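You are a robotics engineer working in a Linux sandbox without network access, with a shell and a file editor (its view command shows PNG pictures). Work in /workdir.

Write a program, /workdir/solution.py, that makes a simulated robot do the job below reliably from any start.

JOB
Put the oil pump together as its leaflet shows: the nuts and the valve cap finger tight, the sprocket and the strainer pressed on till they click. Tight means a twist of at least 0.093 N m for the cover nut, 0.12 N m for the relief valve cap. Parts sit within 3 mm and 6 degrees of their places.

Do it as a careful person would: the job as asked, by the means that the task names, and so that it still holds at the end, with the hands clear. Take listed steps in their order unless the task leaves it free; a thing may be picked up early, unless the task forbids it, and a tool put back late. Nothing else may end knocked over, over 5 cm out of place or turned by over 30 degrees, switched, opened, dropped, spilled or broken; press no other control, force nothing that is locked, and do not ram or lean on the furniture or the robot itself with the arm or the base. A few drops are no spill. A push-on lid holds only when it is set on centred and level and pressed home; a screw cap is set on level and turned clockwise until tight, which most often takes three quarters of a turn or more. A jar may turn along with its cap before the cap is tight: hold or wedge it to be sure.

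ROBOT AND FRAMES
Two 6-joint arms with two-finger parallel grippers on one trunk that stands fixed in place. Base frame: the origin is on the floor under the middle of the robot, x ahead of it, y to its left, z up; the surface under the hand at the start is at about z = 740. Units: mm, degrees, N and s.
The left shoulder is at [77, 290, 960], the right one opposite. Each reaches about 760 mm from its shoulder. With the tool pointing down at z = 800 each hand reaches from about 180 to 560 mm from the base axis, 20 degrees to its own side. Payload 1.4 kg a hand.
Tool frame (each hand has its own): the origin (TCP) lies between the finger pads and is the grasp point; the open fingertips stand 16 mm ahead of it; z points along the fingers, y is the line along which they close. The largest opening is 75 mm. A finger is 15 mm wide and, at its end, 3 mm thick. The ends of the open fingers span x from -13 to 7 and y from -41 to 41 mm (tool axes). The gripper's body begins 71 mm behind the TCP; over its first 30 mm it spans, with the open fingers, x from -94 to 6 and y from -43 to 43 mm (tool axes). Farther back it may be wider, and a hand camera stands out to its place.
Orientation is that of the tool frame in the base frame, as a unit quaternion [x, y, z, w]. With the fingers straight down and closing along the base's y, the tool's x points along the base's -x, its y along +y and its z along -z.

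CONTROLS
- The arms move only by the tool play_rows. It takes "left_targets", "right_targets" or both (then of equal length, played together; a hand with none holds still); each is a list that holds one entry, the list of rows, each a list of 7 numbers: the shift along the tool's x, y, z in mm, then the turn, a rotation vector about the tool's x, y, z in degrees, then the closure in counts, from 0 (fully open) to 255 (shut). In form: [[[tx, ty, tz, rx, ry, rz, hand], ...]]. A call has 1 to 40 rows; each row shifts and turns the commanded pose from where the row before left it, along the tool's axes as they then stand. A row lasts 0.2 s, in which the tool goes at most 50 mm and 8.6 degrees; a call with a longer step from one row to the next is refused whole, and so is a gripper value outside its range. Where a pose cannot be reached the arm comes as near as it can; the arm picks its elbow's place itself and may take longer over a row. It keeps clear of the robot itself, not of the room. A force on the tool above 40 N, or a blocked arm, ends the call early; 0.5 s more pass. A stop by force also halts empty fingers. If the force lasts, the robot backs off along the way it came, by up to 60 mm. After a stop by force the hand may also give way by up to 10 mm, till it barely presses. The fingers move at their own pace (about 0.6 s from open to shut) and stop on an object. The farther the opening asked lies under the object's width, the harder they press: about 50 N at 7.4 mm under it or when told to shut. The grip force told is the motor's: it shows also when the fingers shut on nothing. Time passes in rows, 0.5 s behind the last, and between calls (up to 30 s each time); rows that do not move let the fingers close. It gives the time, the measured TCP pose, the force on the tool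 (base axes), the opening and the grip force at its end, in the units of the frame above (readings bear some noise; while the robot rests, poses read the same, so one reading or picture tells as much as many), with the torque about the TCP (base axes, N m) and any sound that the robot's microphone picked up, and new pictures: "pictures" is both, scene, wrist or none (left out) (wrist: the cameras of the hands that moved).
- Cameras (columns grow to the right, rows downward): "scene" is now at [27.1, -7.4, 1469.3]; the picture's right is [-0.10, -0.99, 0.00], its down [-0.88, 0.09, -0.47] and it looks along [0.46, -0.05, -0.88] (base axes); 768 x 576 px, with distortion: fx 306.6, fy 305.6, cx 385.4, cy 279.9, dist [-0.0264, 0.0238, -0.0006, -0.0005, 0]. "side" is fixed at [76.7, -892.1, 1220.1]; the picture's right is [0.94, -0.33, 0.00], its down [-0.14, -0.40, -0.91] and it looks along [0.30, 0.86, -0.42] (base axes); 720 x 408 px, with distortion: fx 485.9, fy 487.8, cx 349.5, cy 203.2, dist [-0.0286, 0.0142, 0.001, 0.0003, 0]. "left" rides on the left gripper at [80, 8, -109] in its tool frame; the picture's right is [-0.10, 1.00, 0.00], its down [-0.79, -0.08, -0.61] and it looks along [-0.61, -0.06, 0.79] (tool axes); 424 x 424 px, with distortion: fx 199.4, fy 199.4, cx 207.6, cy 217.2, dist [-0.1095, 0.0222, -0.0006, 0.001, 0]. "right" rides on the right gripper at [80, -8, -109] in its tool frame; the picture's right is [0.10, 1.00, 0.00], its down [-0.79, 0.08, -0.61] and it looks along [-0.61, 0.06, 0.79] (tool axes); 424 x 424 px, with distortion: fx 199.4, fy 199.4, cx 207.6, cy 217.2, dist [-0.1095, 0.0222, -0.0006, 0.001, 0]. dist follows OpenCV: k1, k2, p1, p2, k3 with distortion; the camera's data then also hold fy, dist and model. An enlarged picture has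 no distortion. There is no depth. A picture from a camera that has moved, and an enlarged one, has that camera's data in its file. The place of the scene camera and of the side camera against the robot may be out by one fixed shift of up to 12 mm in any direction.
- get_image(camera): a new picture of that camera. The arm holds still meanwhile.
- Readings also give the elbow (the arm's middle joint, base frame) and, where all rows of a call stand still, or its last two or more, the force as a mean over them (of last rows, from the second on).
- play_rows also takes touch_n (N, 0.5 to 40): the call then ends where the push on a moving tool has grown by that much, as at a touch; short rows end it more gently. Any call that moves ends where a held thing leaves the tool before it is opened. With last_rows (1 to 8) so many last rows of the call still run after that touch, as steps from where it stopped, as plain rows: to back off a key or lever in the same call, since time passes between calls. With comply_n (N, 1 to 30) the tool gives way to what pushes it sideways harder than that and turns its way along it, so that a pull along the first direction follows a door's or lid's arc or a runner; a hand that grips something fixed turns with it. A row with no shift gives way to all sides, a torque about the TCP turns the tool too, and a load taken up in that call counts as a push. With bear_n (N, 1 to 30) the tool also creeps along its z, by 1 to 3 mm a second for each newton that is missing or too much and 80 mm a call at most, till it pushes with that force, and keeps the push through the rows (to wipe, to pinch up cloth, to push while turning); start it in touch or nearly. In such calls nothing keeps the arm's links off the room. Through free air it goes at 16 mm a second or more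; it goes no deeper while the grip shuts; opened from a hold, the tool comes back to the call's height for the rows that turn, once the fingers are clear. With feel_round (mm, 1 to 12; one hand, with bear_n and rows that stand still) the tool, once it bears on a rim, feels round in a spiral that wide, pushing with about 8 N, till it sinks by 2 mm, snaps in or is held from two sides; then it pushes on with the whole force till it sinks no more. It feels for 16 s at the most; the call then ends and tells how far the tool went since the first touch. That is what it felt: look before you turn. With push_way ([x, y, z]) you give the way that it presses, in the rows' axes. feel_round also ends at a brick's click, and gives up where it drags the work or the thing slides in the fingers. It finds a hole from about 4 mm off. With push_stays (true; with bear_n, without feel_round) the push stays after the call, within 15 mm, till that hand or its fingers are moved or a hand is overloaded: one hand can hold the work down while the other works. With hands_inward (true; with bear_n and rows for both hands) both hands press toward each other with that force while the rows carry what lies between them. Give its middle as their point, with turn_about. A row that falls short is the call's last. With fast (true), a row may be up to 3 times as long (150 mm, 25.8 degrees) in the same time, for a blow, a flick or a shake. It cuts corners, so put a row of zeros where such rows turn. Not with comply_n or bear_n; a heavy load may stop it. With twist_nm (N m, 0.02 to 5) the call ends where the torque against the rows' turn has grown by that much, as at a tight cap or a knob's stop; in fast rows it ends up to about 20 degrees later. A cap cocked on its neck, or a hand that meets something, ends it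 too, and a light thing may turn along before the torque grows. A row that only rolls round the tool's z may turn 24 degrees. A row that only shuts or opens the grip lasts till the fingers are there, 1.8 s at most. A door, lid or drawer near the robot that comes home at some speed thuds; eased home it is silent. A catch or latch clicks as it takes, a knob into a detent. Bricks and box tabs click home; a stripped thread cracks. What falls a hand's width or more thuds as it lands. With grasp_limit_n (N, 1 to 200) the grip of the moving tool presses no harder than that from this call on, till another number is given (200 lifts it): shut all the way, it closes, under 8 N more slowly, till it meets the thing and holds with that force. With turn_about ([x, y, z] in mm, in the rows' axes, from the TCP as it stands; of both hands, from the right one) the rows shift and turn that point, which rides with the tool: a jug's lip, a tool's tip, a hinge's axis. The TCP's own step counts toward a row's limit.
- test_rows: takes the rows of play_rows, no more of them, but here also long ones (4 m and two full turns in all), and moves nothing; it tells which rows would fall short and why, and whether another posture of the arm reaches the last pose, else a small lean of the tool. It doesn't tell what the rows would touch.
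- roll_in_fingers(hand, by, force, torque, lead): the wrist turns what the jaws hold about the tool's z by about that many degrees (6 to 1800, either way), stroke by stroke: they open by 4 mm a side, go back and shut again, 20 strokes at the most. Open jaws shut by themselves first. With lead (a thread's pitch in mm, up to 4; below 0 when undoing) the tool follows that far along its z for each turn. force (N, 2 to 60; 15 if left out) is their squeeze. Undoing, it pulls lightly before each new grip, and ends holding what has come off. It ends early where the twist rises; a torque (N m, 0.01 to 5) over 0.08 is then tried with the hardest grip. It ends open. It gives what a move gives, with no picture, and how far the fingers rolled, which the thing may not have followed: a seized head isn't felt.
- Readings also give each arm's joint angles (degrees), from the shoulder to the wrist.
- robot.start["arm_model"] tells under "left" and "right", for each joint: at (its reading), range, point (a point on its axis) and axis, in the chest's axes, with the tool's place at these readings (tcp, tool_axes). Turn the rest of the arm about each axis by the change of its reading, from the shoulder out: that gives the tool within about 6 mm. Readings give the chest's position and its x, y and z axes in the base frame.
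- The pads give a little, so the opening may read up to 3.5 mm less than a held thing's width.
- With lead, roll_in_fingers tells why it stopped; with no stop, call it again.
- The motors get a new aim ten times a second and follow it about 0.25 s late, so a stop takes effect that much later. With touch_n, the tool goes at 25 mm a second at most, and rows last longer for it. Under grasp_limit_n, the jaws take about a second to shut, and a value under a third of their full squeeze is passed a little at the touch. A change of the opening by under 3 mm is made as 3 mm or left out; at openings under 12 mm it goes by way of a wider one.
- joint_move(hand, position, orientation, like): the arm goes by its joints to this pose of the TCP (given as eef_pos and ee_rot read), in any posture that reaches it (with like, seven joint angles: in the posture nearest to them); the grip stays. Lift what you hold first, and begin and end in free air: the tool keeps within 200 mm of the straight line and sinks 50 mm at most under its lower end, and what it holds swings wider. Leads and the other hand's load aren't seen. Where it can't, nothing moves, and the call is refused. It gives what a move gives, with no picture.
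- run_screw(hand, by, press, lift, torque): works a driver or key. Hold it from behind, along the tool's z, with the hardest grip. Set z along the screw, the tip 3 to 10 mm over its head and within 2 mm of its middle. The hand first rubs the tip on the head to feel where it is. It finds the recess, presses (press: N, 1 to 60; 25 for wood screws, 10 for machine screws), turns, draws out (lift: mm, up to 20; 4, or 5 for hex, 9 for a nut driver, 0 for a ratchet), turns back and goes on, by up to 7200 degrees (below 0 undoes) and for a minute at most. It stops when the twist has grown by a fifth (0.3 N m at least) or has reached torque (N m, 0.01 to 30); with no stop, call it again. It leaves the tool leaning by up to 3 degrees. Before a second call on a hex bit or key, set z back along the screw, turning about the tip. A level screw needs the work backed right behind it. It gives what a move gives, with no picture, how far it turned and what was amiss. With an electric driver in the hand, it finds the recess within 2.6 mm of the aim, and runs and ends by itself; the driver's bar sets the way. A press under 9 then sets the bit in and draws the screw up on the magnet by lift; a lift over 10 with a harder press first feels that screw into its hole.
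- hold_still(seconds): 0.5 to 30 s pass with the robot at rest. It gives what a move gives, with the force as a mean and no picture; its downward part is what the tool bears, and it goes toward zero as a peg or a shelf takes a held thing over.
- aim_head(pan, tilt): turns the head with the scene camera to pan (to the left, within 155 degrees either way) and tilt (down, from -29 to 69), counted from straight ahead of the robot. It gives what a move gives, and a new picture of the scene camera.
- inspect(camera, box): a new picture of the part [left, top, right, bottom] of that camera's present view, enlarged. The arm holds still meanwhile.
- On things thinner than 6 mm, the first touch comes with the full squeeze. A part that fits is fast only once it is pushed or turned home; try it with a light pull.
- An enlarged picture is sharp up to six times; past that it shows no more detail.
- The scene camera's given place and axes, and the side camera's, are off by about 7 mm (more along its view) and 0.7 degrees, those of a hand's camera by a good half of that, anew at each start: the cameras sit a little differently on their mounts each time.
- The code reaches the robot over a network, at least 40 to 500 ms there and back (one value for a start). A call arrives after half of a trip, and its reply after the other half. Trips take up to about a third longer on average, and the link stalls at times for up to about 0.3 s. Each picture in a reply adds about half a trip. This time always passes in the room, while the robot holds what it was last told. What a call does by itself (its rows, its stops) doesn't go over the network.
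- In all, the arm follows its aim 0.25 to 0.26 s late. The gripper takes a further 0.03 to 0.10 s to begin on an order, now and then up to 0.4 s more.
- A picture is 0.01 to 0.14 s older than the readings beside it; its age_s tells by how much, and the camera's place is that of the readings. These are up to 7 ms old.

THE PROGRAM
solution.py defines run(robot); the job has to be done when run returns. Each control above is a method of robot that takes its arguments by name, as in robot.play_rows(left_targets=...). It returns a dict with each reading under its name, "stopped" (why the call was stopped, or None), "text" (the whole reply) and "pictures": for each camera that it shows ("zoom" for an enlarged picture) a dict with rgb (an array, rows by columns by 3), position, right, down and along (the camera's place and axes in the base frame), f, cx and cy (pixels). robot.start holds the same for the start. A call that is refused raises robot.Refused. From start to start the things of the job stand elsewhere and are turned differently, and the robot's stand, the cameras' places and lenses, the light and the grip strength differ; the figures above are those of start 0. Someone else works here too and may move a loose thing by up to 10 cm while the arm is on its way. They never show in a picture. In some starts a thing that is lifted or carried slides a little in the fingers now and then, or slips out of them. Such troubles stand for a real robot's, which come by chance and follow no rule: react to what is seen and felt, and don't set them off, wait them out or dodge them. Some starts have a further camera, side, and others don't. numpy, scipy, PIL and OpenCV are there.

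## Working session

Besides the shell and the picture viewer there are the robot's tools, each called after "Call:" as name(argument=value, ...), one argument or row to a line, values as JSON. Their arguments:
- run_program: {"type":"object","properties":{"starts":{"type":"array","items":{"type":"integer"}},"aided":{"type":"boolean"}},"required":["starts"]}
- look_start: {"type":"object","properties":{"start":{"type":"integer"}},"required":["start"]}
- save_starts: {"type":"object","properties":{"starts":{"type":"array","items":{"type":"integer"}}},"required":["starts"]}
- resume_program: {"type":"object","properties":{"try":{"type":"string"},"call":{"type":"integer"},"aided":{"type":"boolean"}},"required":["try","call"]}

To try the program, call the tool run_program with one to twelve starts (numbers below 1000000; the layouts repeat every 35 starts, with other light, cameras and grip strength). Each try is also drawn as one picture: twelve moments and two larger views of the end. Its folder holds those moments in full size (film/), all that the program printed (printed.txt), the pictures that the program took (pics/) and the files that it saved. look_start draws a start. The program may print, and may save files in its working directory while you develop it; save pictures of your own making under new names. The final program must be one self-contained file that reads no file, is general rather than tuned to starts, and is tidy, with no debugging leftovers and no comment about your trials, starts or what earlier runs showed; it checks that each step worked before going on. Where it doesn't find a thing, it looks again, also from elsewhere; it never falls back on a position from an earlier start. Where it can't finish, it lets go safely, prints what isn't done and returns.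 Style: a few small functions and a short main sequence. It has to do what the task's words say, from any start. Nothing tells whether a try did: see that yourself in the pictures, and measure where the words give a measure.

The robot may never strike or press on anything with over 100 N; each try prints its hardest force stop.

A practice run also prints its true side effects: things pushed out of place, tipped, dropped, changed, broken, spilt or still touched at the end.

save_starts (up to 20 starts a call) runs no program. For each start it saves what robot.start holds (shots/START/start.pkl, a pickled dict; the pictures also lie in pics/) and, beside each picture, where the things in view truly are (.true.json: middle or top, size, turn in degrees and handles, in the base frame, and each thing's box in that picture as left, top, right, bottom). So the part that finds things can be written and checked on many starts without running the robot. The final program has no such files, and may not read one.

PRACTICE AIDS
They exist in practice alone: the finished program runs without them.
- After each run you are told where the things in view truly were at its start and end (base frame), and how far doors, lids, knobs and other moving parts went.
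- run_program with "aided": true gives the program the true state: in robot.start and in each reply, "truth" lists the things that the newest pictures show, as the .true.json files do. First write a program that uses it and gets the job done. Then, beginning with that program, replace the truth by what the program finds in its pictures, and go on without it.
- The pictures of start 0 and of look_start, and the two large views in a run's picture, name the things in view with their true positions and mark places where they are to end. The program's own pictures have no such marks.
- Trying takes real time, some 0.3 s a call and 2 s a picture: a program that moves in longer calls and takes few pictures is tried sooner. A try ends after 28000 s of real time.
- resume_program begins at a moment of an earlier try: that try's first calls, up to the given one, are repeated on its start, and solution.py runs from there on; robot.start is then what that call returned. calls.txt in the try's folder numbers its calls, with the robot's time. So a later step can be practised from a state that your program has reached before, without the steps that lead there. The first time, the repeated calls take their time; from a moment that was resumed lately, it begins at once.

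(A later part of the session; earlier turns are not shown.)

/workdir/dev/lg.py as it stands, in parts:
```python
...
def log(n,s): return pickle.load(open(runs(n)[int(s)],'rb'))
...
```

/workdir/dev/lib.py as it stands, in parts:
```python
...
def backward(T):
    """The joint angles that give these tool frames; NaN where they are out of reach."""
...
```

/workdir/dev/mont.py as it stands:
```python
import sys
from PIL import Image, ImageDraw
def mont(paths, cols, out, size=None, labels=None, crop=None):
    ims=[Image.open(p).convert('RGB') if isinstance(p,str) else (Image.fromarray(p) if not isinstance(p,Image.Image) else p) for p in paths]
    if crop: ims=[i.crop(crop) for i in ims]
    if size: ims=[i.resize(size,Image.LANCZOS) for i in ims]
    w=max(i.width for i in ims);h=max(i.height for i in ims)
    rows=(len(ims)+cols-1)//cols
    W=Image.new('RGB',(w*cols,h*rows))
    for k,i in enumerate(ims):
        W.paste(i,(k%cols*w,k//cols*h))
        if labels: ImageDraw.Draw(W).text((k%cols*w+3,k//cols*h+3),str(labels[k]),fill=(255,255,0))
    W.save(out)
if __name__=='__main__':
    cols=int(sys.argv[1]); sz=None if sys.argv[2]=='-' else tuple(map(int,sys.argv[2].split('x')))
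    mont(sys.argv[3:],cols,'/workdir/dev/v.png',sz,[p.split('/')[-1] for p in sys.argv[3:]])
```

```bash
cd /workdir; cat src/50_plan.py src/60_calibrate.py
```

```text
# ---------------------------------------------------------------- planning

PITCHES = np.array([0, 8, -8, 16, -16, 24, -24, 31, -31, 37, -37, 43, -42, -46, -52, -58])
GAP = 5
HOVER = 30
PLATFORM = Thing(Kind("platform", Shape([Prism(0, 852, box(-100, 170, -452, 452))], step=200)), np.eye(4))


class Relief:
    """The heights of the table and of the things on it, on a millimetre grid."""
    CORNER, SIZE = np.array([-200, -1000]), np.array([1250, 1900])

    def __init__(self, things):
        corners = [apply(thing.pose, [(*p, z) for p in prism.outline for z in (prism.z0, prism.z1)])
                   for thing in [PLATFORM, *things] for prism in thing.kind.shape.prisms]
        self.fine = np.full(self.SIZE[::-1], TABLE_Z, np.float32)
        for points in sorted(corners, key=lambda points: points[:, 2].max()):
            hull = cv2.convexHull(np.round(points[:, :2] - self.CORNER).astype(np.int32))
            cv2.fillConvexPoly(self.fine, hull, points[:, 2].max())
        self.near, self.coarse = (cv2.dilate(self.fine, np.ones((n, n), np.uint8)) for n in (7, 23))

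    def above(self, heights, frames, points):
        """For each frame, how far the lowest of its points stays above the heights."""
        x, y, z = np.moveaxis(frames[..., :3, :3] @ points.T + frames[..., :3, 3:], -2, 0)
        i, j = (np.clip(v - c + 0.5, 0, n - 1).astype(int) for v, c, n in zip((x, y), self.CORNER, self.SIZE))
        return (z - heights[j, i]).min(-1)

    def headroom(self, tools, carried):
        """How far the hand, and points that ride with it, stay above everything."""
        return self.above(self.coarse, tools, np.vstack([PALM, carried]))


def grasps(thing):
    """Tool frames, in the thing's frame, that hold it with the jaws closing level."""
    (x, low, _), axis = thing.kind.grip, thing.pose[:3, 2]
    if abs(axis[2]) > 0.99:
        headings = yaw_of(thing.pose) + np.arange(0, 360, thing.kind.flats or 15)
    else:
        headings = np.degrees(np.arctan2(axis[1], axis[0])) + np.array([0, 180])
    held = (frame(turn=thing.pose[:3, :3].T) @ spin(2, headings[:, None]) @ spin(1, 180 + PITCHES)).reshape(-1, 4, 4)
    tips = np.array([(7, 0, 15), (-4.5, 0, 15), (-15.5, 0, 2)])
    held[:, :3, 3] = (x, 0, low) - held[:, :3, :3] @ PINCH
    held[:, 2, 3] -= (held[:, 2, :3] @ (tips - PINCH).T).min(1)
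    lowest = ((thing.pose @ held)[:, 2] @ np.c_[tips, np.ones(3)].T).min(1)
    held[:, :3, 3] += np.maximum(TABLE_Z + 2 - lowest, 0)[:, None] * thing.pose[2, :3]
    return held


def effort(arm, tools, width, relief, rise=HOVER):
    """How awkward it is to lower the hand to each of these poses; infinite where it cannot be done."""
    q = np.array([arm.solve(tools), arm.solve(raised(tools, rise))])
    room = leeway(q).min(0)
    cost, fit = np.full(room.shape, np.inf), room > 3
    tools, points = tools[fit], finger_points(round(min(width + 2 * GAP, OPEN)))
    palm = relief.above(relief.coarse, tools, PALM)
    free = (relief.above(relief.fine, tools, points) > 0.5) & (palm > 3)
    tight = 4 * (relief.above(relief.near, tools, points) < 0.5) + np.maximum(15 - palm, 0) / 4
    lean = np.degrees(np.arccos(np.clip(-tools[:, 2, 2], -1, 1)))
    stretch = np.maximum(55 - q[:, fit, 2].min(0), 0)
    cost[fit] = np.where(free, 16 / room[fit] + (stretch / 8) ** 2 + (lean / 22) ** 2 + tight, np.inf)
    return cost


@dataclass
class Transfer:
    """An arm takes a thing at the grasp (tool frame in the thing's) and brings it to the goal."""
    cost: float
    arm: Arm = None
    grasp: np.ndarray = None
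    goal: np.ndarray = None


def transfers(arms, thing, goals, relief, rise=HOVER, turns=(0,)):
    """For each goal, the easiest way to bring the thing there in one go and to give it the turns."""
    held, width = grasps(thing), thing.kind.grip[2]
    best = [Transfer(np.inf)] * len(goals)
    for arm in arms:
        taking = effort(arm, thing.pose @ held, width, relief)
        fit = np.isfinite(taking)
        if fit.any():
            tools = goals[:, None, None] @ spin(2, turns)[:, None] @ held[fit]
            costs = taking[fit] + effort(arm, tools, width, relief, rise).max(1)
            best = [min(known, Transfer(row.min(), arm, held[fit][row.argmin()], goal), key=cost_of)
                    for known, row, goal in zip(best, costs, goals)]
    return best


def cost_of(transfer):
    return transfer.cost


def free_spots(things, relief, radius):
    """A few empty places on the table, among the things and as far from them as may be."""
    room = cv2.distanceTransform((relief.fine == TABLE_Z).astype(np.uint8), cv2.DIST_L2, 3)
    among = cv2.convexHull(np.float32([thing.pose[:2, 3] for thing in things]))
    spots = [np.array(p) for p in product(range(230, 600, 10), range(-400, 400, 10))
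             if cv2.pointPolygonTest(among, p, True) > 0]
    spots = [(min(room[tuple((p - relief.CORNER)[::-1])] - radius, 60) - norm(p - (330, 0)) / 8, p) for p in spots
             if room[tuple((p - relief.CORNER)[::-1])] > radius + 12]
    chosen = []
    for _, p in sorted(spots, key=lambda spot: -spot[0]):
        if all(norm(p - other) > 90 for other in chosen):
            chosen.append(p)
    return chosen[:5]


def rests(thing, others, relief):
    """For some free spots, the poses in which the thing could be put down there: upright, or as it lies."""
    stances = [np.eye(4)]
    if tilt_of(thing.pose) > 60:
        stances.append(frame((*-thing.middle[:2], -TABLE_Z)) @ thing.pose)
    return [frame((*spot, TABLE_Z)) @ spin(2, np.arange(0, 360, 20)) @ stance
            for spot in free_spots([thing, *others], relief, thing.kind.shape.size / 2) for stance in stances]


def plan(arms, thing, goals, others, *needs):
    """The first transfer on the thing's easiest way to a goal, and whether it ends there."""
    relief = Relief(others)
    best = direct = min(transfers(arms, thing, goals, relief, *needs), key=cost_of)
    for poses in rests(thing, others, relief) if direct.cost > 14 else []:
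        alike = tilt_of(poses[0]) < 1 and thing.kind.period < 360
        for first in sorted(transfers(arms, thing, poses, relief), key=cost_of)[:1 if alike else None]:
            if first.cost + 8 < best.cost:
                then = min(transfers(arms, Thing(thing.kind, first.goal), goals, relief, *needs), key=cost_of)
                first.cost += then.cost + 8
                best = min(best, first, key=cost_of)
    if best.cost == np.inf:
        raise Trouble(f"no way was found to bring the {thing.kind.name} to its place")
    return best, best is direct


def travel(arm, q, relief, load=()):
    """Moves an arm to joint angles, no higher over the things than it needs.  load: points of what it holds."""
    if not np.isfinite(q).all():
        raise Trouble(f"the {arm.name} arm cannot reach that far")
    carried = np.vstack([finger_points(round(arm.width)), np.reshape(load, (-1, 3))])
    ends = relief.headroom(arm.tool(np.array([arm.q, q])), carried)
    ways = []
    for lift in (0, 3, 6, 10, 14, 19, 25, 32, 40):
        high = [np.clip(end + lift * np.array([0, -1, 0, 0.7, 0, 0]), LOWEST, HIGHEST) for end in (arm.q, q)]
        across = np.linspace(*high, 80)
        tools = arm.tool(across)
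        needed = np.min([end + norm(tools[:, :3, 3] - arm.tool(corner)[:3, 3], axis=1) / 2
                         for end, corner in zip(ends - 2, (arm.q, q))], 0)
        ways.append(((relief.headroom(tools, carried) - np.minimum(needed, 25)).min(), high))
        if ways[-1][0] >= 0:
            break
    way = eased([arm.q, *max(ways, key=lambda way: way[0])[1], q])
    drift = twist(inv(forward(arm.q)) @ arm.aim)
    fading = np.linspace(1, 0, len(way) + 1)[1:]
    arm.play([T @ frame(u * drift[:3], u * drift[3:]) for T, u in zip(way, fading)], rest=2)
    if arm.stopped:
        raise Trouble(f"the {arm.name} arm was stopped: {arm.stopped}")


# ---------------------------------------------------------------- calibration

def viewpoints(arm, point, relief, count, far=(240, 420)):
    """Joint angles, as unlike each other as may be, from which the hand's camera sees a point."""
    rng, n = np.random.default_rng(0), 6000
    tools = spin(2, rng.uniform(-180, 180, n)) @ spin(1, rng.uniform(140, 210, n)) @ spin(0, rng.uniform(-20, 20, n))
    distance = rng.uniform(*far, n)
    tools[:, :3, 3] = point - tools[:, :3, :3] @ unit(np.array([-0.42, 0, 0.9])) * distance[:, None]
    tools[:, :3, 3] -= tools[:, :3, :3] @ arm.mount[:3, 3]
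    q = arm.solve(tools)
    fit = (leeway(q) > 4) & (q[:, 2] > 45) & (tools[:, 0, 3] > 200) & (q[:, 0] * arm.side < 45)
    fit[fit] = relief.headroom(tools[fit], finger_points(OPEN)) > 60
    q, distance = q[fit], distance[fit]
    chosen = [q[distance.argmin()]] if len(q) else []
    while 0 < len(chosen) < count:
        apart = np.min([norm((q - other) * (2, 2, 2, 1, 1, 0.6), axis=1) for other in chosen], 0)
        chosen.append(q[(apart - 0.3 * distance).argmax()])
    return sorted(chosen, key=lambda q: q[5])


def adjust(arm, body, pads, sights):
    """Fits the arm's foot, joint offsets and camera to what the camera saw: its own pads, and
    the body from several postures.  Returns by how many mm each sight is missed."""
    spread = np.r_[10, 5, 3, 0.6, 0.6, [2.5] * 6, [3.5] * 3, [0.3] * 3, 0.007]
    centre = frame(body.kind.shape.middle)
    q, seen = (np.array(column) for column in zip(*sights))
    seen = seen @ centre

    def misses(x):
        x = x * spread
        arm.foot, arm.offsets = arm.stand @ frame(x[:3], (*x[3:5], 0)), x[5:11]
        arm.mount, arm.magnify = frame(x[11:14]) @ arm.bracket @ frame(turn=x[14:17]), 1 + x[17]
        deep = np.ones((4, 4))
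        deep[2, 3] = arm.magnify
        gaps = inv(body.pose @ centre) @ arm.tool(q) @ arm.mount @ (seen * deep)
        turns = Rotation.from_matrix(gaps[:, :3, :3]).as_rotvec(degrees=True)
        return np.r_[gaps[:, :3, 3].ravel() / 0.6, turns.ravel() / 0.15,
                     (apply(arm.mount, pads * deep[:3, 3]) - PINCH) / 0.25, x / spread]

    x = least_squares(misses, np.zeros(18), max_nfev=15).x
    x = least_squares(misses, x, loss="soft_l1", f_scale=1.5, max_nfev=25).x
    return 0.6 * norm(misses(x)[:3 * len(q)].reshape(-1, 3), axis=1)


def calibrate(arm, body, relief):
    """Learns where the hand and its camera truly are, by looking at the body from all round."""
    postures, sights, pads = viewpoints(arm, body.middle, relief, 8), [], None
    for q in postures:
        travel(arm, q, relief)
        if pads is None:
            view = arm.look(apply(arm.pose, PINCH), 105)
            view.screens = []
            score, T = view.locate(PADS, view.depths(arm.pose, 12, 9), 9, (4, 4, 4, 0.3, 0.3, 0.3), level=False)
            pads = apply(inv(view.camera) @ T, PINCH) if score > 0.6 else None
        view = arm.look(body.middle, 290 if sights else 350)
        score, T = view.locate(BODY.shape, view.depths(body.pose, 16, 5), 40 if sights else 80, (25, 25, 25, 6, 6, 6), level=False)
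        score, T = view.fit(BODY.shape, T, (25, 25, 25, 6, 6, 6))
        if score > 0.45:
            seen = inv(view.camera) @ T
            seen[2, 3] /= arm.magnify
            sights.append((arm.q, seen))
            if pads is not None:
                misses = adjust(arm, body, pads, sights)
    if pads is None or len(sights) < 4:
        raise Trouble(f"the {arm.name} hand's camera could not be calibrated")
    return misses
```

```bash
cd /workdir; cat src/70_skills.py; cat dev/build.py dev/d_log.py dev/d_aid.py dev/d_e3.py
```

```text
# ---------------------------------------------------------------- handling

class Bench:
    """The arms and what is known of the things on the table."""

    def __init__(self, robot):
        self.robot, self.arms = robot, [Arm(robot, "left"), Arm(robot, "right")]
        self.body, self.things = None, []

    def besides(self, thing):
        return [other for other in self.things if other is not thing]

    def screens(self, thing):
        """The solids that may hide some of a thing."""
        return [other.solid for other in self.besides(thing) if other.kind is not LEAFLET
                and norm(other.middle - thing.middle) < (other.kind.shape.size + thing.kind.shape.size) / 2 + 90]

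    def park(self, *arms):
        for arm in arms:
            if abs(arm.q - arm.parking).max() > 3:
                travel(arm, arm.parking, Relief(self.things))

    def hover(self, arm, tool, height, load=None):
        """Brings the tool over a pose, as near to that height above it as the arm reaches."""
        self.park(*(other for other in self.arms if other is not arm))
        q = arm.solve(np.array([raised(tool, h) for h in np.linspace(height, 0, 12)]))
        carried = () if load is None else apply(load.held, load.kind.shape.points[::7])
        travel(arm, q[np.argmax(leeway(q) > 1)], Relief(self.besides(load)), carried)


def spot(bench, arm, thing, reach):
    """Looks at a resting thing with the hand's camera and corrects its pose."""
    shape, upright = thing.kind.shape, tilt_of(thing.pose) < 3
    view = arm.look(thing.middle, shape.size + 2 * reach, bench.screens(thing))
    guesses = [turned_about(T, thing.middle, (0, 0, angle))
               for T in thing.kind.variants(thing.pose) for angle in ((0,) if upright else (0, -12, 12))]
    lean = 0.2 if upright else 3
    score, pose = view.locate(shape, guesses, reach, (15, 15, 1, lean, lean, 15))
    if score < 0.4:
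        raise Trouble(f"the {thing.kind.name} is not where it was")
    thing.pose = pose


def regard(arm, thing):
    """Looks at the thing in the hand and corrects how it is held."""
    shape, thing.pose = thing.kind.shape, arm.pose @ thing.held
    view = arm.look(thing.middle, shape.size + 16)
    score, pose = view.locate(shape, view.depths(thing.pose, 4, 3), 6, (3, 1, 1, 1, 3, 3), arm.pose[:3, :3], level=False)
    if score < 0.35:
        raise Trouble(f"the {thing.kind.name} is not seen in the hand")
    thing.pose, thing.held = pose, inv(arm.pose) @ pose


def nearest_grasp(thing, tool):
    """The thing's grasp that comes nearest to a tool pose."""
    tools = thing.pose @ grasps(thing)
    return tools[np.argmax((tools[:, :3, :3] * tool[:3, :3]).sum((1, 2)))]


def grip(arm, thing):
    arm.open_to(0, grasp_limit_n=thing.kind.squeeze)
    if abs(arm.width + 1 - thing.kind.grip[2]) > 3.5:
        raise Trouble(f"the fingers missed the {thing.kind.name}")
    thing.held = inv(arm.pose) @ thing.pose


def take(bench, thing, arm, grasp):
    """Picks a thing up and lifts it clear of what is around it."""
    tool = thing.pose @ grasp
    arm.open_to(thing.kind.grip[2] + 2 * GAP)
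    bench.hover(arm, tool, HOVER)
    spot(bench, arm, thing, 10)
    arm.descend(nearest_grasp(thing, tool), (18, 8, 0))
    grip(arm, thing)
    relief = Relief(bench.besides(thing))
    arm.sink(min(relief.above(relief.fine, thing.pose, thing.kind.shape.points), 0) - HOVER, 8)
    regard(arm, thing)


def release(arm, thing):
    thing.pose, thing.held = arm.pose @ thing.held, None
    arm.ease()
    arm.open_to(arm.width + 2 * GAP)


def lower(arm, z):
    """Lowers the tool to a height, or till it rests on something.  Returns how far it stays above."""
    for _ in range(20):
        before = arm.pose[2, 3]
        if before < z + 1:
            break
        arm.sink(min(before - z, 10))
        if arm.stopped or forward(arm.q)[2, 3] - arm.aim[2, 3] > 7:
            break
    return arm.pose[2, 3] - z


def set_down(bench, thing, arm, goal):
    """Puts the held thing on the table."""
    bench.hover(arm, goal @ inv(thing.held), HOVER, thing)
    regard(arm, thing)
    tool = goal @ inv(thing.held)
    arm.descend(tool, (15, 7))
    lower(arm, tool[2, 3] - 8)
    release(arm, thing)
    arm.sink(-HOVER, 8)
    thing.pose = goal


# ---------------------------------------------------------------- assembling

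@dataclass
class Place:
    """Where on the body a part goes.  The heights are those of the part's foot: home, where it starts
    to go in, and as far as the hand can take it.  It fits every period degrees from yaw (0: anyhow).
    It is screwed home if it has a thread's lead, and pressed home if it clicks."""
    kind: Kind
    x: float
    y: float
    home: float
    mouth: float
    release: float
    period: float = 0
    yaw: float = 0
    lead: float = 0
    clicks: bool = False

    def at(self, z, yaw=0):
        return frame((self.x, self.y, z), (0, 0, self.yaw + yaw))


def fetch(bench, thing, place):
    """Picks a part up, by way of a better spot if need be, and holds it over its place.  Returns the arm."""
    goals = np.array([bench.body.pose @ place.at(place.release, yaw) for yaw in np.arange(0, 360, place.period or 10)])
    rise = max(place.mouth, DECK_Z) + 20 - place.release
    needs = bench.besides(thing), rise, (0, -40, -80) if place.lead else (0,)
    for _ in range(3):
        transfer, _ = plan(bench.arms, thing, goals, *needs)
        bench.hover(transfer.arm, thing.pose @ transfer.grasp, 80)
        spot(bench, transfer.arm, thing, 25)
        transfer, final = plan(bench.arms, thing, goals, *needs)
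        take(bench, thing, transfer.arm, transfer.grasp)
        if final:
            bench.hover(transfer.arm, transfer.goal @ inv(thing.held), rise, thing)
            return transfer.arm
        set_down(bench, thing, transfer.arm, transfer.goal)
    raise Trouble(f"the {thing.kind.name} could not be brought to its place")


def sight_body(bench, arm, thing, place):
    """The body's pose as the hand's camera sees it from here."""
    screens = [other.solid for other in bench.things if other.fitted or other is thing]
    view = arm.look(apply(bench.body.pose, (0.8 * place.x, place.y, DECK_Z)), 190, screens)
    score, pose = view.locate(BODY.shape, [bench.body.pose], 6, (2, 2, 2, 0.2, 0.2, 0.2), level=False)
    if score < 0.3:
        raise Trouble("the pump body is not seen")
    return pose


def aim(bench, arm, thing, place):
    """The tool pose that holds the part upright at its place's mouth."""
    regard(arm, thing)
    body = sight_body(bench, arm, thing, place)
    yaw = yaw_of(inv(body @ place.at(0)) @ thing.pose)
    return body @ place.at(place.mouth, yaw - wrap(yaw, place.period) if place.period else yaw) @ inv(thing.held)


def insert(bench, arm, thing, place):
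    """Lets the held part down into its place as far as it goes with a light push."""
    for _ in range(3):
        arm.descend(aim(bench, arm, thing, place), (14, 9))
        tool = aim(bench, arm, thing, place)
        arm.descend(tool, (6, 4, 2))
        relief = Relief(bench.besides(thing))
        room = relief.above(relief.fine, tool, finger_points(round(arm.width + 2))) - 2
        depth = min(place.mouth - place.release, room)
        floor = tool[2, 3] - depth
        over = 6 * (depth + 6 < room and (place.home == place.release or place.lead > 0 or place.clicks))
        short = lower(arm, floor - over) - over
        if short > 2.5:
            arm.bear(5, feel_round=3)
            arm.ease()
            short = lower(arm, floor - over) - over
        if short <= 2.5:
            return
        arm.ease()
        arm.slide(raised(tool, 20))
    raise Trouble(f"the {thing.kind.name} does not go into its place")


def press(arm, thing):
    """Presses the held part down, ever harder, till it clicks."""
    for force in (8, 14, 20, 25, 30):
        arm.bear(force, rest=8)


def swing(arm, axis, angle, step=8):
    """Commanded frames that turn the tool about the upright line through a point."""
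    now, count = forward(arm.q), int(abs(angle) / step) + 1
    frames = forward(arm.solve(np.array([turned_about(arm.pose, axis, (0, 0, angle * (k + 1) / count)) for k in range(count)])))
    frames[:, :3, :3] = arm.aim[:3, :3] @ now[:3, :3].T @ frames[:, :3, :3]
    frames[:, :3, 3] += arm.aim[:3, 3] - now[:3, 3]
    return frames


def start_thread(bench, arm, thing):
    """Gives the held part its first turn, pressing it on lightly."""
    axis, angles = (arm.pose @ thing.held)[:3, 3], np.arange(10, 181, 10)
    tools = np.array([turned_about(arm.pose, axis, (0, 0, -angle)) for angle in angles])
    relief = Relief(bench.besides(thing))
    free = np.cumprod((leeway(arm.solve(tools)) > 2) & (relief.headroom(tools, np.zeros((0, 3))) > 0)).astype(bool)
    if free.any():
        arm.bear(6, swing(arm, axis, -angles[free][-1]), 1, twist_nm=TWIST)


def settle(bench, arm, thing, place):
    """Looks how a part sits in its place.  Returns how far it is above home."""
    body, shape = sight_body(bench, arm, thing, place), thing.kind.shape
    yaw = yaw_of(inv(body @ place.at(0)) @ thing.pose)
    top = max(place.release, min(place.mouth, place.home + 25)) + 2
    guesses = [T for z in np.arange(place.home, top, 3) for T in thing.kind.variants(body @ place.at(z, yaw), 3)]
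    view = arm.look(apply(body @ place.at((place.home + top) / 2), shape.middle), shape.size + 10 + top - place.home, bench.screens(thing))
    score, pose = view.locate(shape, guesses, 1.5, (0.3, 0.3, 3, 1, 1, 8), level=False)
    if score < 0.35:
        raise Trouble(f"the {thing.kind.name} is not seen in its place")
    thing.pose = bench.body.pose @ inv(body) @ pose
    return (inv(body) @ pose)[2, 3] - place.home


def stroke_range(bench, thing, place):
    """The arm, its pose at a stroke's end and the stroke's length that suit screwing best."""
    home, step = Thing(thing.kind, bench.body.pose @ place.at(place.home)), 10
    tools = home.pose @ spin(2, np.arange(0, 360, step))[:, None] @ grasps(home)[:len(PITCHES)]
    relief, best = Relief(bench.besides(thing)), (np.inf,)
    for arm in bench.arms:
        efforts = effort(arm, tools, thing.kind.grip[2], relief)
        for length in (60, 120, 180):
            costs = np.max([np.roll(efforts, -k, 0) for k in range(length // step + 1)], 0) + 400 / length
            if costs.min() < best[0]:
                best = costs.min(), arm, tools[np.unravel_index(costs.argmin(), costs.shape)], length
    if best[0] == np.inf:
        raise Trouble(f"no way was found to turn the {thing.kind.name}")
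    return best[1:]


def heading(tool):
    """The direction on the table, in degrees, along which the jaws close."""
    return np.degrees(np.arctan2(tool[1, 1], tool[0, 1]))


def tighten(bench, thing, place, high):
    """Screws a part down, stroke by stroke, till it twice resists the twist at its seat."""
    arm, last, length = stroke_range(bench, thing, place)
    axis, tight = (bench.body.pose @ place.at(0))[:3, 3], 0
    arm.open_to(thing.kind.grip[2] + 2 * GAP + 2)
    for stroke in range(int(3 * 360 * (place.mouth - place.home) / place.lead / length)):
        angle = (yaw_of(thing.pose) + 90 - heading(last) - 8) % 60 + 8 + (length - 60) * (not tight)
        start = raised(turned_about(last, axis, (0, 0, angle)), high)
        if stroke:
            arm.play(swing(arm, axis, angle - (heading(arm.pose) - heading(last) + 60) % 360 + 60))
        else:
            bench.hover(arm, start, HOVER)
        arm.descend(start, (0,) if stroke else (16, 6, 0))
        grip(arm, thing)
        before = heading(arm.pose)
        arm.play(swing(arm, axis, -angle), twist_nm=TWIST)
        stopped, turned = arm.stopped, (before - heading(arm.pose) + 20) % 360 - 20
        status(bench, arm, thing, f'stroke {turned:.0f} of {angle:.0f}')
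        thing.pose, thing.held = turned_about(thing.pose, axis, (0, 0, heading(arm.pose) - 90 - yaw_of(thing.pose))), None
        arm.open_to(thing.kind.grip[2] + 2 * GAP + 2)
        high = settle(bench, arm, thing, place) if stopped or stroke % 2 else high - place.lead * turned / 360
        tight = tight + 1 if stopped and high < 1.5 else 0
        if tight == 2:
            break
    if OVER(place):
        grip(arm, thing)
        for _ in range(5): arm.play(swing(arm, axis, -4, 2));status(bench, arm, thing, 'over')
        release(arm, thing)
    arm.sink(-HOVER, 8)
    if tight < 2:
        raise Trouble(f"the {thing.kind.name} does not get tight")


TWIST = 0.2


def mount(bench, thing, place):
    """Puts a part in its place and makes sure that it is home."""
    arm = fetch(bench, thing, place)
    insert(bench, arm, thing, place)
    status(bench, arm, thing, 'inserted')
    if place.clicks:
        press(arm, thing)
    if place.lead:
        start_thread(bench, arm, thing)
    status(bench, arm, thing, 'release')
    release(arm, thing)
    arm.sink(-HOVER, 8)
    thing.pose = bench.body.pose @ place.at(place.home, yaw_of(inv(bench.body.pose @ place.at(0)) @ thing.pose))
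    thing.fitted = True
    high = 0 if place.kind is PLUNGER else settle(bench, arm, thing, place)
    if place.lead:
        tighten(bench, thing, place, high)
import sys,glob
main=sys.argv[1] if len(sys.argv)>1 else None
fs=[f for f in sorted(glob.glob('/workdir/src/[0-8]*.py'))]
lib=''.join(open(f).read() for f in fs)
open('/workdir/dev/lib.py','w').write(lib)
if main!='lib':
    src=lib+(open('/workdir/src/90_main.py').read() if glob.glob('/workdir/src/90_main.py') else '')
    if main: src+=''.join('\n'+open('/workdir/dev/'+m).read() for m in sys.argv[1:])
    compile(src,'solution.py','exec'); open('/workdir/solution.py','w').write(src)
import pickle,time,traceback,inspect as _insp
LOG=[];T0=time.process_time()
KINDS={'oil pump body':BODY,'drive gear':DRIVE,'idler gear':IDLER,'pump cover':COVER,'relief plunger':PLUNGER,'relief spring':SPRING,'cover nut':NUT,'drive sprocket':SPROCKET,'relief valve cap':CAP,'pickup strainer':STRAINER,'gear board':GEAR_BOARD,'valve board':VALVE_BOARD}
NAMES={id(v.shape):k for k,v in KINDS.items()};NAMES[id(PADS)]='pads'
np.set_printoptions(precision=1,suppress=True,linewidth=200)
def _stack(): return [f.name for f in traceback.extract_stack()[:-2] if f.name not in('<module>','run','<genexpr>','<lambda>') and not f.name.startswith('_')][-6:]
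def say(*a): LOG.append(dict(tag='say',text=' '.join(map(str,a))))
_note=Arm.note
def note(s,r):
    _note(s,r);s.reply=r
    LOG.append(dict(tag='move',hand=s.name,t=r['time_s'],q=s.q.copy(),pose=s.pose,w=s.width,F=r[s.name+'_force'],M=r[s.name+'_wrist_torque'],stopped=s.stopped,by=_stack(),text=r.get('text'),extra={k:v for k,v in r.items() if not k.startswith(('left','right','chest','head','stopped')) and k not in('pictures','text','arm_model','truth','stopped','time_s')}))
Arm.note=note
_play=Arm.play
def play(s,frames=(),*a,**k):
    aim=frames[-1] if len(frames) else s.aim
    _play(s,frames,*a,**k);LOG[-1]['aim']=aim;LOG[-1]['opt']=k
Arm.play=play
_slide=Arm.slide
def slide(s,T,*a,**k):
    _slide(s,T,*a,**k);LOG[-1]['wantpose']=T
Arm.slide=slide
_look=Arm.look
def look(s,*a,**k):
    v=_look(s,*a,**k)
    v.entry=dict(tag='look',hand=s.name,by=_stack(),jpg=cv2.imencode('.png',v.rgb)[1],camera=v.camera,focal=v.focal,centre=v.centre,pose=s.pose,q=s.q.copy(),w=s.width,fits=[],
        screens=[(next((n for n,K in KINDS.items() if K.shape.prisms is p),None),T) for p,T in v.screens]);LOG.append(v.entry);return v
Arm.look=look
_locate=View.locate
def locate(s,shape,guesses,*a,**k):
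    r=_locate(s,shape,guesses,*a,**k)
    if hasattr(s,'entry'): s.entry['fits'].append((NAMES.get(id(shape)),guesses[0],*r))
    return r
View.locate=locate
_plan=plan
def plan(arms,thing,*a,**k):
    t=time.process_time();r=_plan(arms,thing,*a,**k);x=r[0];lean=lambda T:round(180-tilt_of(T))
    LOG.append(dict(tag='say',text=f"plan {thing.kind.name} {x.arm.name} final={r[1]} cost {x.cost:.1f} lean {lean(thing.pose@x.grasp)}>{lean(x.goal@x.grasp)} q {x.arm.solve(thing.pose@x.grasp).round()} {x.arm.solve(x.goal@x.grasp).round()} {time.process_time()-t:.1f}s"));return r
def dump():
    pickle.dump(LOG,open('log.pkl','wb'));print('cpu',round(time.process_time()-T0),'calls',sum(e['tag']=='move' for e in LOG),'looks',sum(e['tag']=='look' for e in LOG))
def aided_bench(robot):
    b=Bench(robot)
    for a in b.arms: a.play(eased([a.q,a.parking]))
    r=robot.aim_head(pan=0,tilt=60);base=View(r['pictures']['scene'])
    TT=list({(t['name'],*t['centre']):t for t in robot.start['truth']+r['truth'] if 'size' in t}.values())
    def zoom(P,f):
        size=base.extent*base.focal[0]/f;c=np.clip(base.pixels(np.array(P,float)),size/2+1,base.extent-size/2-1)
        return View(robot.inspect(camera='scene',box=[*map(float,np.r_[c-size/2,c+size/2])])['pictures']['zoom'])
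    for t in TT:
        if t['name'] not in KINDS: continue
        K=KINDS[t['name']];h=t['size'][2];T=frame((*t['centre'][:2],t['centre'][2]-h/2 if t['centre'][2]-h/2>743 else 740),(0,0,t['yaw']))
        if K in(BODY,COVER):
            v=zoom(t['centre'],1500);R=[v.locate(K.shape,[T@spin(2,a) for a in A],25,(15,15,15,2,2,8)) for A in([0],[180])]
            if R[1][0]>R[0][0]: T=T@spin(2,180)
        if t['tilt']:
            v=zoom(t['centre'],1800);G=[frame(t['centre'])@spin(2,az)@spin(1,t['tilt'])@frame((0,0,-h/2)) for az in range(0,360,10)]
            sc,T=v.locate(K.shape,G,20,(15,15,.1,3,3,10),keep=5);T[:2,3]+=t['centre'][:2]-apply(T,(0,0,h/2))[:2]
            if t['tilt']>60: T[2,3]+=740-apply(T,K.shape.points)[:,2].min()
        b.things.append(Thing(K,T))
        if K is BODY: b.body=b.things[-1]
    white=(cv2.blur(base.rgb,(3,3)).min(2)>190).astype(np.uint8);white[330:]=0;white[:,:230]=0
    n,lab,st,_=cv2.connectedComponentsWithStats(white);k=1+st[1:,4].argmax();x,y,w,h=st[k,:4]
    P=base.on_level(np.array([x+w/2,y+h-3.]),740);b.things.append(Thing(LEAFLET,frame((P[0]+97,P[1],740))))
    LOG.append(dict(tag='bench',truth=TT,body=b.body.pose,things=[(t.kind.name,t.pose) for t in b.things]))
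    for a in b.arms:
        m=calibrate(a,b.body,Relief(b.things));b.park(a);say(a.name,'cal',m,'off',a.offsets,'mag %.4f'%a.magnify,'mount',twist(a.mount@inv(a.bracket))[:3])
    return b
def first(b,K): return next(t for t in b.things if t.kind is K and not t.fitted)
def status(b,arm,thing,label):
    P=inv(b.body.pose)@arm.pose@thing.held;r=arm.reply
    say(f"  {label}: at",P[:3,3],'tilt %.1f'%tilt_of(P),'yaw %.0f'%yaw_of(P),'F',r[arm.name+'_force'],'Mz',r[arm.name+'_wrist_torque'][2],'w',arm.width,(arm.stopped or '')[:110],LOG[-1].get('extra') or '')
_settle=settle
def settle(b,arm,t,place):
    h=_settle(b,arm,t,place);say('  seen %.2f'%LOG[-1]['fits'][0][2],'high %.1f'%h,twist(inv(b.body.pose)@t.pose));return h
_bear=Arm.bear
def bear(arm,f,*a,**k):
    _bear(arm,f,*a,**k);t=next((t for t in B[0].things if t.held is not None),None)
    if t: status(B[0],arm,t,f'bear {f} {list(k)}')
Arm.bear=bear
B=[]
def run(robot):
  try:
    b=aided_bench(robot);x=round(b.body.pose[0,3]);B.append(b)
    D,I,C=Place(DRIVE,DRIVE_X,0,16.2,41.3,16.2),Place(IDLER,IDLER_X,0,26.3,51.3,40,45),Place(COVER,0,0,52,99.5,52,360)
    N=[Place(NUT,*s,59.8,68.2,67,lead=1.25) for s in STUDS]
    P,S,V=Place(PLUNGER,VALVE_X,0,16,72,62),Place(SPRING,VALVE_X,0,38,71,58),Place(CAP,VALVE_X,0,65.6,72,70.5,lead=1.5)
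    K,R=Place(SPROCKET,DRIVE_X,0,82,99.5,94,clicks=True),Place(STRAINER,SOCKET_X,0,28,52,46,clicks=True)
    for place in EXP[x](D,I,C,N,P,S,V,K,R):
        if place is I: place.yaw=22.5-yaw_of(inv(b.body.pose)@t.pose)
        try: t=first(b,place.kind);say('>>',t.kind.name,'t',b.arms[0].reply['time_s']);mount(b,t,place)
        except Trouble as e:
            say('TROUBLE',e)
            for a in b.arms:
                if abs(a.q-a.parking).max()>5: a.ease();a.open_to(min(a.width+10,75));a.sink(-30,8)
            for u in b.things: u.held=None
    b.park(*b.arms)
  except (Trouble,robot.Refused) as e: say('TROUBLE',e)
  except Exception: say(traceback.format_exc()[-900:])
  finally: dump()
EXP={491:lambda D,I,C,N,P,S,V,K,R:[R,P,S,V],340:lambda D,I,C,N,P,S,V,K,R:[P,S,V,R],431:lambda D,I,C,N,P,S,V,K,R:[D,I,C,N[1]],460:lambda D,I,C,N,P,S,V,K,R:[D,I,C,K,R],
 487:lambda D,I,C,N,P,S,V,K,R:[D,C,N[0],K],452:lambda D,I,C,N,P,S,V,K,R:[D,I,C,K,R],411:lambda D,I,C,N,P,S,V,K,R:[D,I,C,N[2]],402:lambda D,I,C,N,P,S,V,K,R:[P,S,V,R]}
OVER=lambda place:place.kind is NUT and place.y<0 or place.kind is CAP and round(B[0].body.pose[0,3])==340
```

```bash
cd /workdir; cat dev/lg.py dev/mock.py dev/study.py dev/study2.py dev/fric.py
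```

```text
from lib import *
import sys,pickle,glob
sys.path.insert(0,'/workdir/dev')
from mont import mont
np.set_printoptions(precision=1,suppress=True,linewidth=200)
KINDS={'oil pump body':BODY,'drive gear':DRIVE,'idler gear':IDLER,'pump cover':COVER,'relief plunger':PLUNGER,'relief spring':SPRING,'cover nut':NUT,'drive sprocket':SPROCKET,'relief valve cap':CAP,'pickup strainer':STRAINER,'gear board':GEAR_BOARD,'valve board':VALVE_BOARD}
SH={k:v.shape for k,v in KINDS.items()};SH['pads']=PADS
def runs(n): return {int(p.split('start')[1].split('/')[0]):p for p in sorted(glob.glob(f'/workdir/runs/{int(n):03d}_start*/log.pkl'))}
def log(n,s): return pickle.load(open(runs(n)[int(s)],'rb'))
def view(e):
    C=e['camera'];v=View(dict(rgb=cv2.imdecode(e['jpg'],1),right=C[:3,0],down=C[:3,1],along=C[:3,2],position=C[:3,3],f=e['focal'][0],fy=e['focal'][1],cx=e['centre'][0],cy=e['centre'][1]),C)
    v.screens=[(SH[n].prisms if n else fingers(e['w']),T) for n,T in e['screens'] if n or 'pose' in e];return v
def overlay(e,size=424,raw=False,guess=False):
    v=view(e);k=size/v.rgb.shape[1];im=cv2.resize(v.rgb,None,fx=k,fy=k,interpolation=cv2.INTER_CUBIC)
    for name,G,sc,T in [] if raw else e['fits']:
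        if name not in SH: continue
        if name=='pads': v.screens=[]
        for P,col in [(G,(255,0,255))]*guess+[(T,(0,255,0))]:
            for p in v.trace(SH[name],P,500)[1]: cv2.circle(im,tuple(int(round(c)) for c in ((p+.5)*k-.5)*8),4,col,-1,cv2.LINE_AA,3)
    return im
def looks(L,idx,cols=4,size=424,**k):
    mont([overlay(L[i],size,**k) for i in idx],cols,'/workdir/dev/v.png',None,[f"{i} {L[i]['by'][-1]} "+' '.join(f"{f[2]:.2f}" for f in L[i]['fits']) for i in idx])
def table(L,a=0,b=None,short=False):
    for i,e in list(enumerate(L))[a:b]:
        if e['tag']=='say': print(i,e['text'])
        elif e['tag']=='look': print(i,'LOOK',e['by'][-1],[(f[0],round(f[2],2),str(twist(frame(-apply(f[1],SH[f[0]].middle))@f[3]@inv(f[1])@frame(apply(f[1],SH[f[0]].middle))))) for f in e['fits'] if f[0] in SH][:3])
        elif e['tag']=='move' and not short: print(i,e['hand'][0],'/'.join(x for x in e['by'][-5:] if x not in('play','follow','note'))[-24:],apply(e['pose'],PINCH),*(('err',apply(e['pose'],PINCH)-apply(e['wantpose'],PINCH)) if 'wantpose' in e else ()),'F',np.array(e['F']),'Mz',e['M'][2],'w',e['w'],(e['stopped'] or '')[:90],e['extra'] or '')
if __name__=='__main__':
    L=log(sys.argv[2],sys.argv[3]);A=[int(x) for x in sys.argv[4:]]
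    if sys.argv[1]=='t': table(L,*A)
    elif sys.argv[1]=='s': table(L,*A,short=True)
    else:
        idx=[i for i,e in list(enumerate(L))[slice(*A) if len(A)==2 else slice(None)] if e['tag']=='look'] if len(A) in(0,2) else A
        looks(L,idx,cols=min(len(idx),5 if len(idx)>8 else 4),size=380 if len(idx)>8 else 424,raw=sys.argv[1]=='r',guess=sys.argv[1]=='g')
"""crash test: perfect kinematic robot, vision answers with its guess"""
import sys,pickle,glob,json,os,numpy as np
sys.path.insert(0,'/workdir');os.chdir('/tmp')
import solution as S
from scipy.spatial.transform import Rotation
class Refused(Exception): pass
class Robot:
    Refused=Refused
    def __init__(s,n):
        s.start=pickle.load(open(f'/workdir/shots/{n}/start.pkl','rb'));s.t=0;s.looks=0
        s.start['truth']=[t for f in glob.glob(f'/workdir/shots/{n}/pics/*.true.json') for t in json.load(open(f))['things']]
        s.T={h:S.frame(s.start[h+'_eef_pos'],Rotation.from_quat(s.start[h+'_ee_rot']).as_matrix()) for h in('left','right')};s.w={h:75. for h in s.T}
    def reply(s):
        r=dict(stopped=None,time_s=s.t,text='',pictures=s.start['pictures'],truth=[])
        for h,T in s.T.items(): r.update({h+'_eef_pos':T[:3,3].copy(),h+'_ee_rot':Rotation.from_matrix(T[:3,:3]).as_quat(),h+'_grip_width':s.w[h],h+'_force':[0,0,0],h+'_wrist_torque':[0,0,0]})
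        return r
    def play_rows(s,**k):
        for h in s.T:
            if h+'_targets' in k:
                rows=k[h+'_targets'][0];assert 1<=len(rows)<=40;json.dumps(k);s.t+=.2*len(rows)+.9
                for r in rows:
                    assert np.linalg.norm(r[:3])<=50 and np.linalg.norm(r[3:6])<=8.6*(3 if k.get('fast') else 1),r
                    s.T[h]=s.T[h]@S.frame(r[:3],r[3:6])
                s.w[h]=75*(1-r[6]/255)
                if r[6]==255 and B: s.w[h]=min((t for t in B[0].things if t.kind.grip),key=lambda t:np.linalg.norm(S.apply(t.pose,(t.kind.grip[0],0,t.kind.grip[1]))-S.apply(s.T[h],S.PINCH))).kind.grip[2]-1
        r=s.reply()
        if 'twist_nm' in k and np.random.rand()<.3: r['stopped']='twist'
        return r
    def joint_move(s,hand,position,orientation): s.t+=1;return s.reply()
    def aim_head(s,**k): return s.reply()
    def inspect(s,camera,box):
        p=s.start['pictures'][camera];H,W=p['rgb'].shape[:2];assert 0<=box[0]<box[2]<=W and 0<=box[1]<box[3]<=H,box;s.t+=.5;s.looks+=1
        return dict(pictures=dict(zoom=p))
B=[];_i=S.Bench.__init__
def init(s,*a): _i(s,*a);B[:]=[s]
S.Bench.__init__=init
def loc(s,shape,G,*a,**k):
    T=G[len(G)//2] if len(G) in(3,5,9) and np.allclose(G[0][:3,:3],G[-1][:3,:3]) and not np.allclose(G[0][:2,3],G[-1][:2,3]) else G[0]
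    if hasattr(s,'entry'): s.entry['fits'].append(('x',T,.7,T))
    return .7,T
S.View.locate=loc
S.View.fit=lambda s,shape,T,*a,**k:(.7,T)
if __name__=='__main__':
    for n in sys.argv[1:]:
        S.LOG.clear();r=Robot(n);S.run(r);print('start',n,'time',round(r.t),'looks',r.looks)
        for e in S.LOG:
            if e['tag']=='say' and (e['text'][:5] in('TROUB','Trace') or os.environ.get('V') and e['text'][0]!=' '): print('  ',e['text'])
from lg import *
import json,time
def bench(n,az=0):
    class R: start=pickle.load(open(f'/workdir/shots/{n}/start.pkl','rb'))
    b=Bench(R);TT={(t['name'],*t['centre']):t for f in glob.glob(f'/workdir/shots/{n}/pics/*.true.json') for t in json.load(open(f))['things'] if 'size' in t}
    for t in TT.values():
        if t['name'] not in KINDS: continue
        K=KINDS[t['name']];h=t['size'][2];T=frame((*t['centre'][:2],t['centre'][2]-h/2 if t['centre'][2]-h/2>743 else 740),(0,0,t['yaw']))
        if t['tilt']:
            T=frame(t['centre'])@spin(2,t['yaw']+az)@spin(1,t['tilt'])@frame((0,0,-h/2))
            if t['tilt']>60: T[2,3]+=740-apply(T,K.shape.points)[:,2].min()
        b.things.append(Thing(K,T))
        if K is BODY: b.body=b.things[-1]
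    return b
if __name__=='__main__':
    b=bench(19);t=[t for t in b.things if t.kind is NUT][0]
    b.things.append(Thing(COVER,b.body.pose@frame((0,0,52))))
    rel=Relief(b.besides(t))
    goals=np.array([b.body.pose@frame((-46,30,67),(0,0,y)) for y in range(0,360,10)])
    for turns in((0,),(0,-40),(0,-40,-80)): print(turns,min(transfers(b.arms,t,goals,rel,21,turns),key=cost_of).cost)
    print(spin(2,(0,-40)).shape, t.pose[:3,3])
from study import *
def places():
    return [Place(DRIVE,DRIVE_X,0,16.2,41.3,16.2),Place(IDLER,IDLER_X,0,26.3,51.3,40,45),Place(COVER,0,0,52,99.5,52,360),*[Place(NUT,*s,59.8,68.2,67,lead=1.25) for s in STUDS],
     Place(PLUNGER,VALVE_X,0,16,72,62),Place(SPRING,VALVE_X,0,38,71,58),Place(CAP,VALVE_X,0,65.6,72,70.5,lead=1.5),Place(SPROCKET,DRIVE_X,0,82,99.5,94,clicks=True),Place(STRAINER,SOCKET_X,0,36,52,46,clicks=True)]
for n in map(int,sys.argv[2:]):
    b=bench(n,int(sys.argv[1]));out=[]
    for place in places():
        t=next((t for t in b.things if t.kind is place.kind and not t.fitted),None)
        if t is None: out.append('-');continue
        goals=np.array([b.body.pose@place.at(place.release,yaw) for yaw in np.arange(0,360,place.period or 10)])
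        rise=max(place.mouth,DECK_Z)+20-place.release;t0=time.time()
        try: x,f=plan(b.arms,t,goals,b.besides(t),rise,(0,-40,-80) if place.lead else (0,));r=f"{x.cost:.0f}{'' if f else '*'}"
        except Trouble:
            rel=Relief(b.besides(t));c=min(effort(a,t.pose@grasps(t),t.kind.grip[2],rel).min() for a in b.arms)
            r=f"NO[{t.kind.name} take {c:.0f} at {t.pose[:2,3].round()} tilt {tilt_of(t.pose):.0f}]"
        t.pose=b.body.pose@place.at(place.home);t.fitted=True
        if place.lead:
            try: r+=f"/{stroke_range(b,t,place)[2]}"
            except Trouble: r+='/NO'
        out.append(r+(f"({time.time()-t0:.0f}s)" if time.time()-t0>5 else ''))
    print(n,b.body.pose[:2,3].round(),' '.join(out),flush=True)
from lg import *
import matplotlib; matplotlib.use('Agg'); import matplotlib.pyplot as plt
fig,ax=plt.subplots(4,6,figsize=(19,11))
for r,(s,h) in enumerate(((19,'left'),(28,'right'),(32,'left'),(30,'right'))):
    L=[e for e in log(16,s) if e['tag']=='move' and e['hand']==h];X=[];ok=True
    for a,b in zip(L,L[1:]):
        if 'bear' in b['by']: ok=False
        if 'ease' in b['by']: ok=True
        if ok and 'aim' in b and not b['stopped'] and ('descend' in b['by'] or 'travel' in b['by']): X.append((b['q']-a['q'],backward(b['aim'])-b['q'],'travel' in b['by'],b['w']))
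    dq,e,tr=np.array([x[0] for x in X]),np.array([x[1] for x in X]),np.array([x[2] for x in X])
    for j in range(6):
        ax[r,j].scatter(np.arcsinh(dq[:,j]*4),e[:,j],c=np.where(tr,'r','b'),s=9);ax[r,j].grid();ax[r,j].set_ylim(-1.2,1.2)
plt.tight_layout();plt.savefig('v.png',dpi=90)
```

```bash
cd /workdir/dev; export OPENBLAS_NUM_THREADS=1; cat > plot.py <<'E'
import cv2,numpy as np
def grid(cells,cols,path='/workdir/dev/v.png',w=310,h=250):
    ims=[]
    for title,x,y,c,lim in cells:
        im=np.full((h,w,3),255,np.uint8);x=np.asarray(x,float);y=np.asarray(y,float)
        x0,x1,y0,y1=lim if lim else (x.min(),x.max()+1e-9,y.min(),y.max()+1e-9)
        X=lambda v:int(10+(w-20)*(v-x0)/(x1-x0));Y=lambda v:int(h-10-(h-30)*(v-y0)/(y1-y0))
        cv2.line(im,(X(0),0),(X(0),h),(190,)*3);cv2.line(im,(0,Y(0)),(w,Y(0)),(190,)*3);cv2.rectangle(im,(0,0),(w-1,h-1),(0,0,0))
        for a,b,k in zip(x,y,c if c is not None else [0]*len(x)): cv2.circle(im,(X(a),Y(b)),2,[(255,0,0),(0,0,255),(0,150,0),(200,0,200),(0,150,200)][int(k)%5],-1)
        cv2.putText(im,f"{title} x[{x0:.2g},{x1:.2g}] y[{y0:.2g},{y1:.2g}]",(3,13),0,.4,(0,0,0));ims.append(im)
    while len(ims)%cols: ims.append(ims[0]*0+255)
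    cv2.imwrite(path,np.vstack([np.hstack(ims[i:i+cols]) for i in range(0,len(ims),cols)]))
E
cat > fric.py <<'E'
from lg import *
from plot import grid
C=[]
for r,(s,h) in enumerate(((19,'left'),(28,'right'),(32,'left'),(30,'right'))):
    L=[e for e in log(16,s) if e['tag']=='move' and e['hand']==h];X=[];ok=True
    for a,b in zip(L,L[1:]):
        if 'bear' in b['by']: ok=False
        if 'ease' in b['by']: ok=True
        if ok and 'aim' in b and not b['stopped'] and ('descend' in b['by'] or 'travel' in b['by']): X.append((b['q']-a['q'],backward(b['aim'])-b['q'],'travel' in b['by'],b['w']))
    dq,e,tr=np.array([x[0] for x in X]),np.array([x[1] for x in X]),np.array([x[2] for x in X])
    for j in range(6): C.append((f"s{s} j{j}",np.arcsinh(dq[:,j]*4),e[:,j],tr,(-6,6,-1.5,1.5)))
grid(C,6)
E
python3 fric.py
```

```text
(no output)
```

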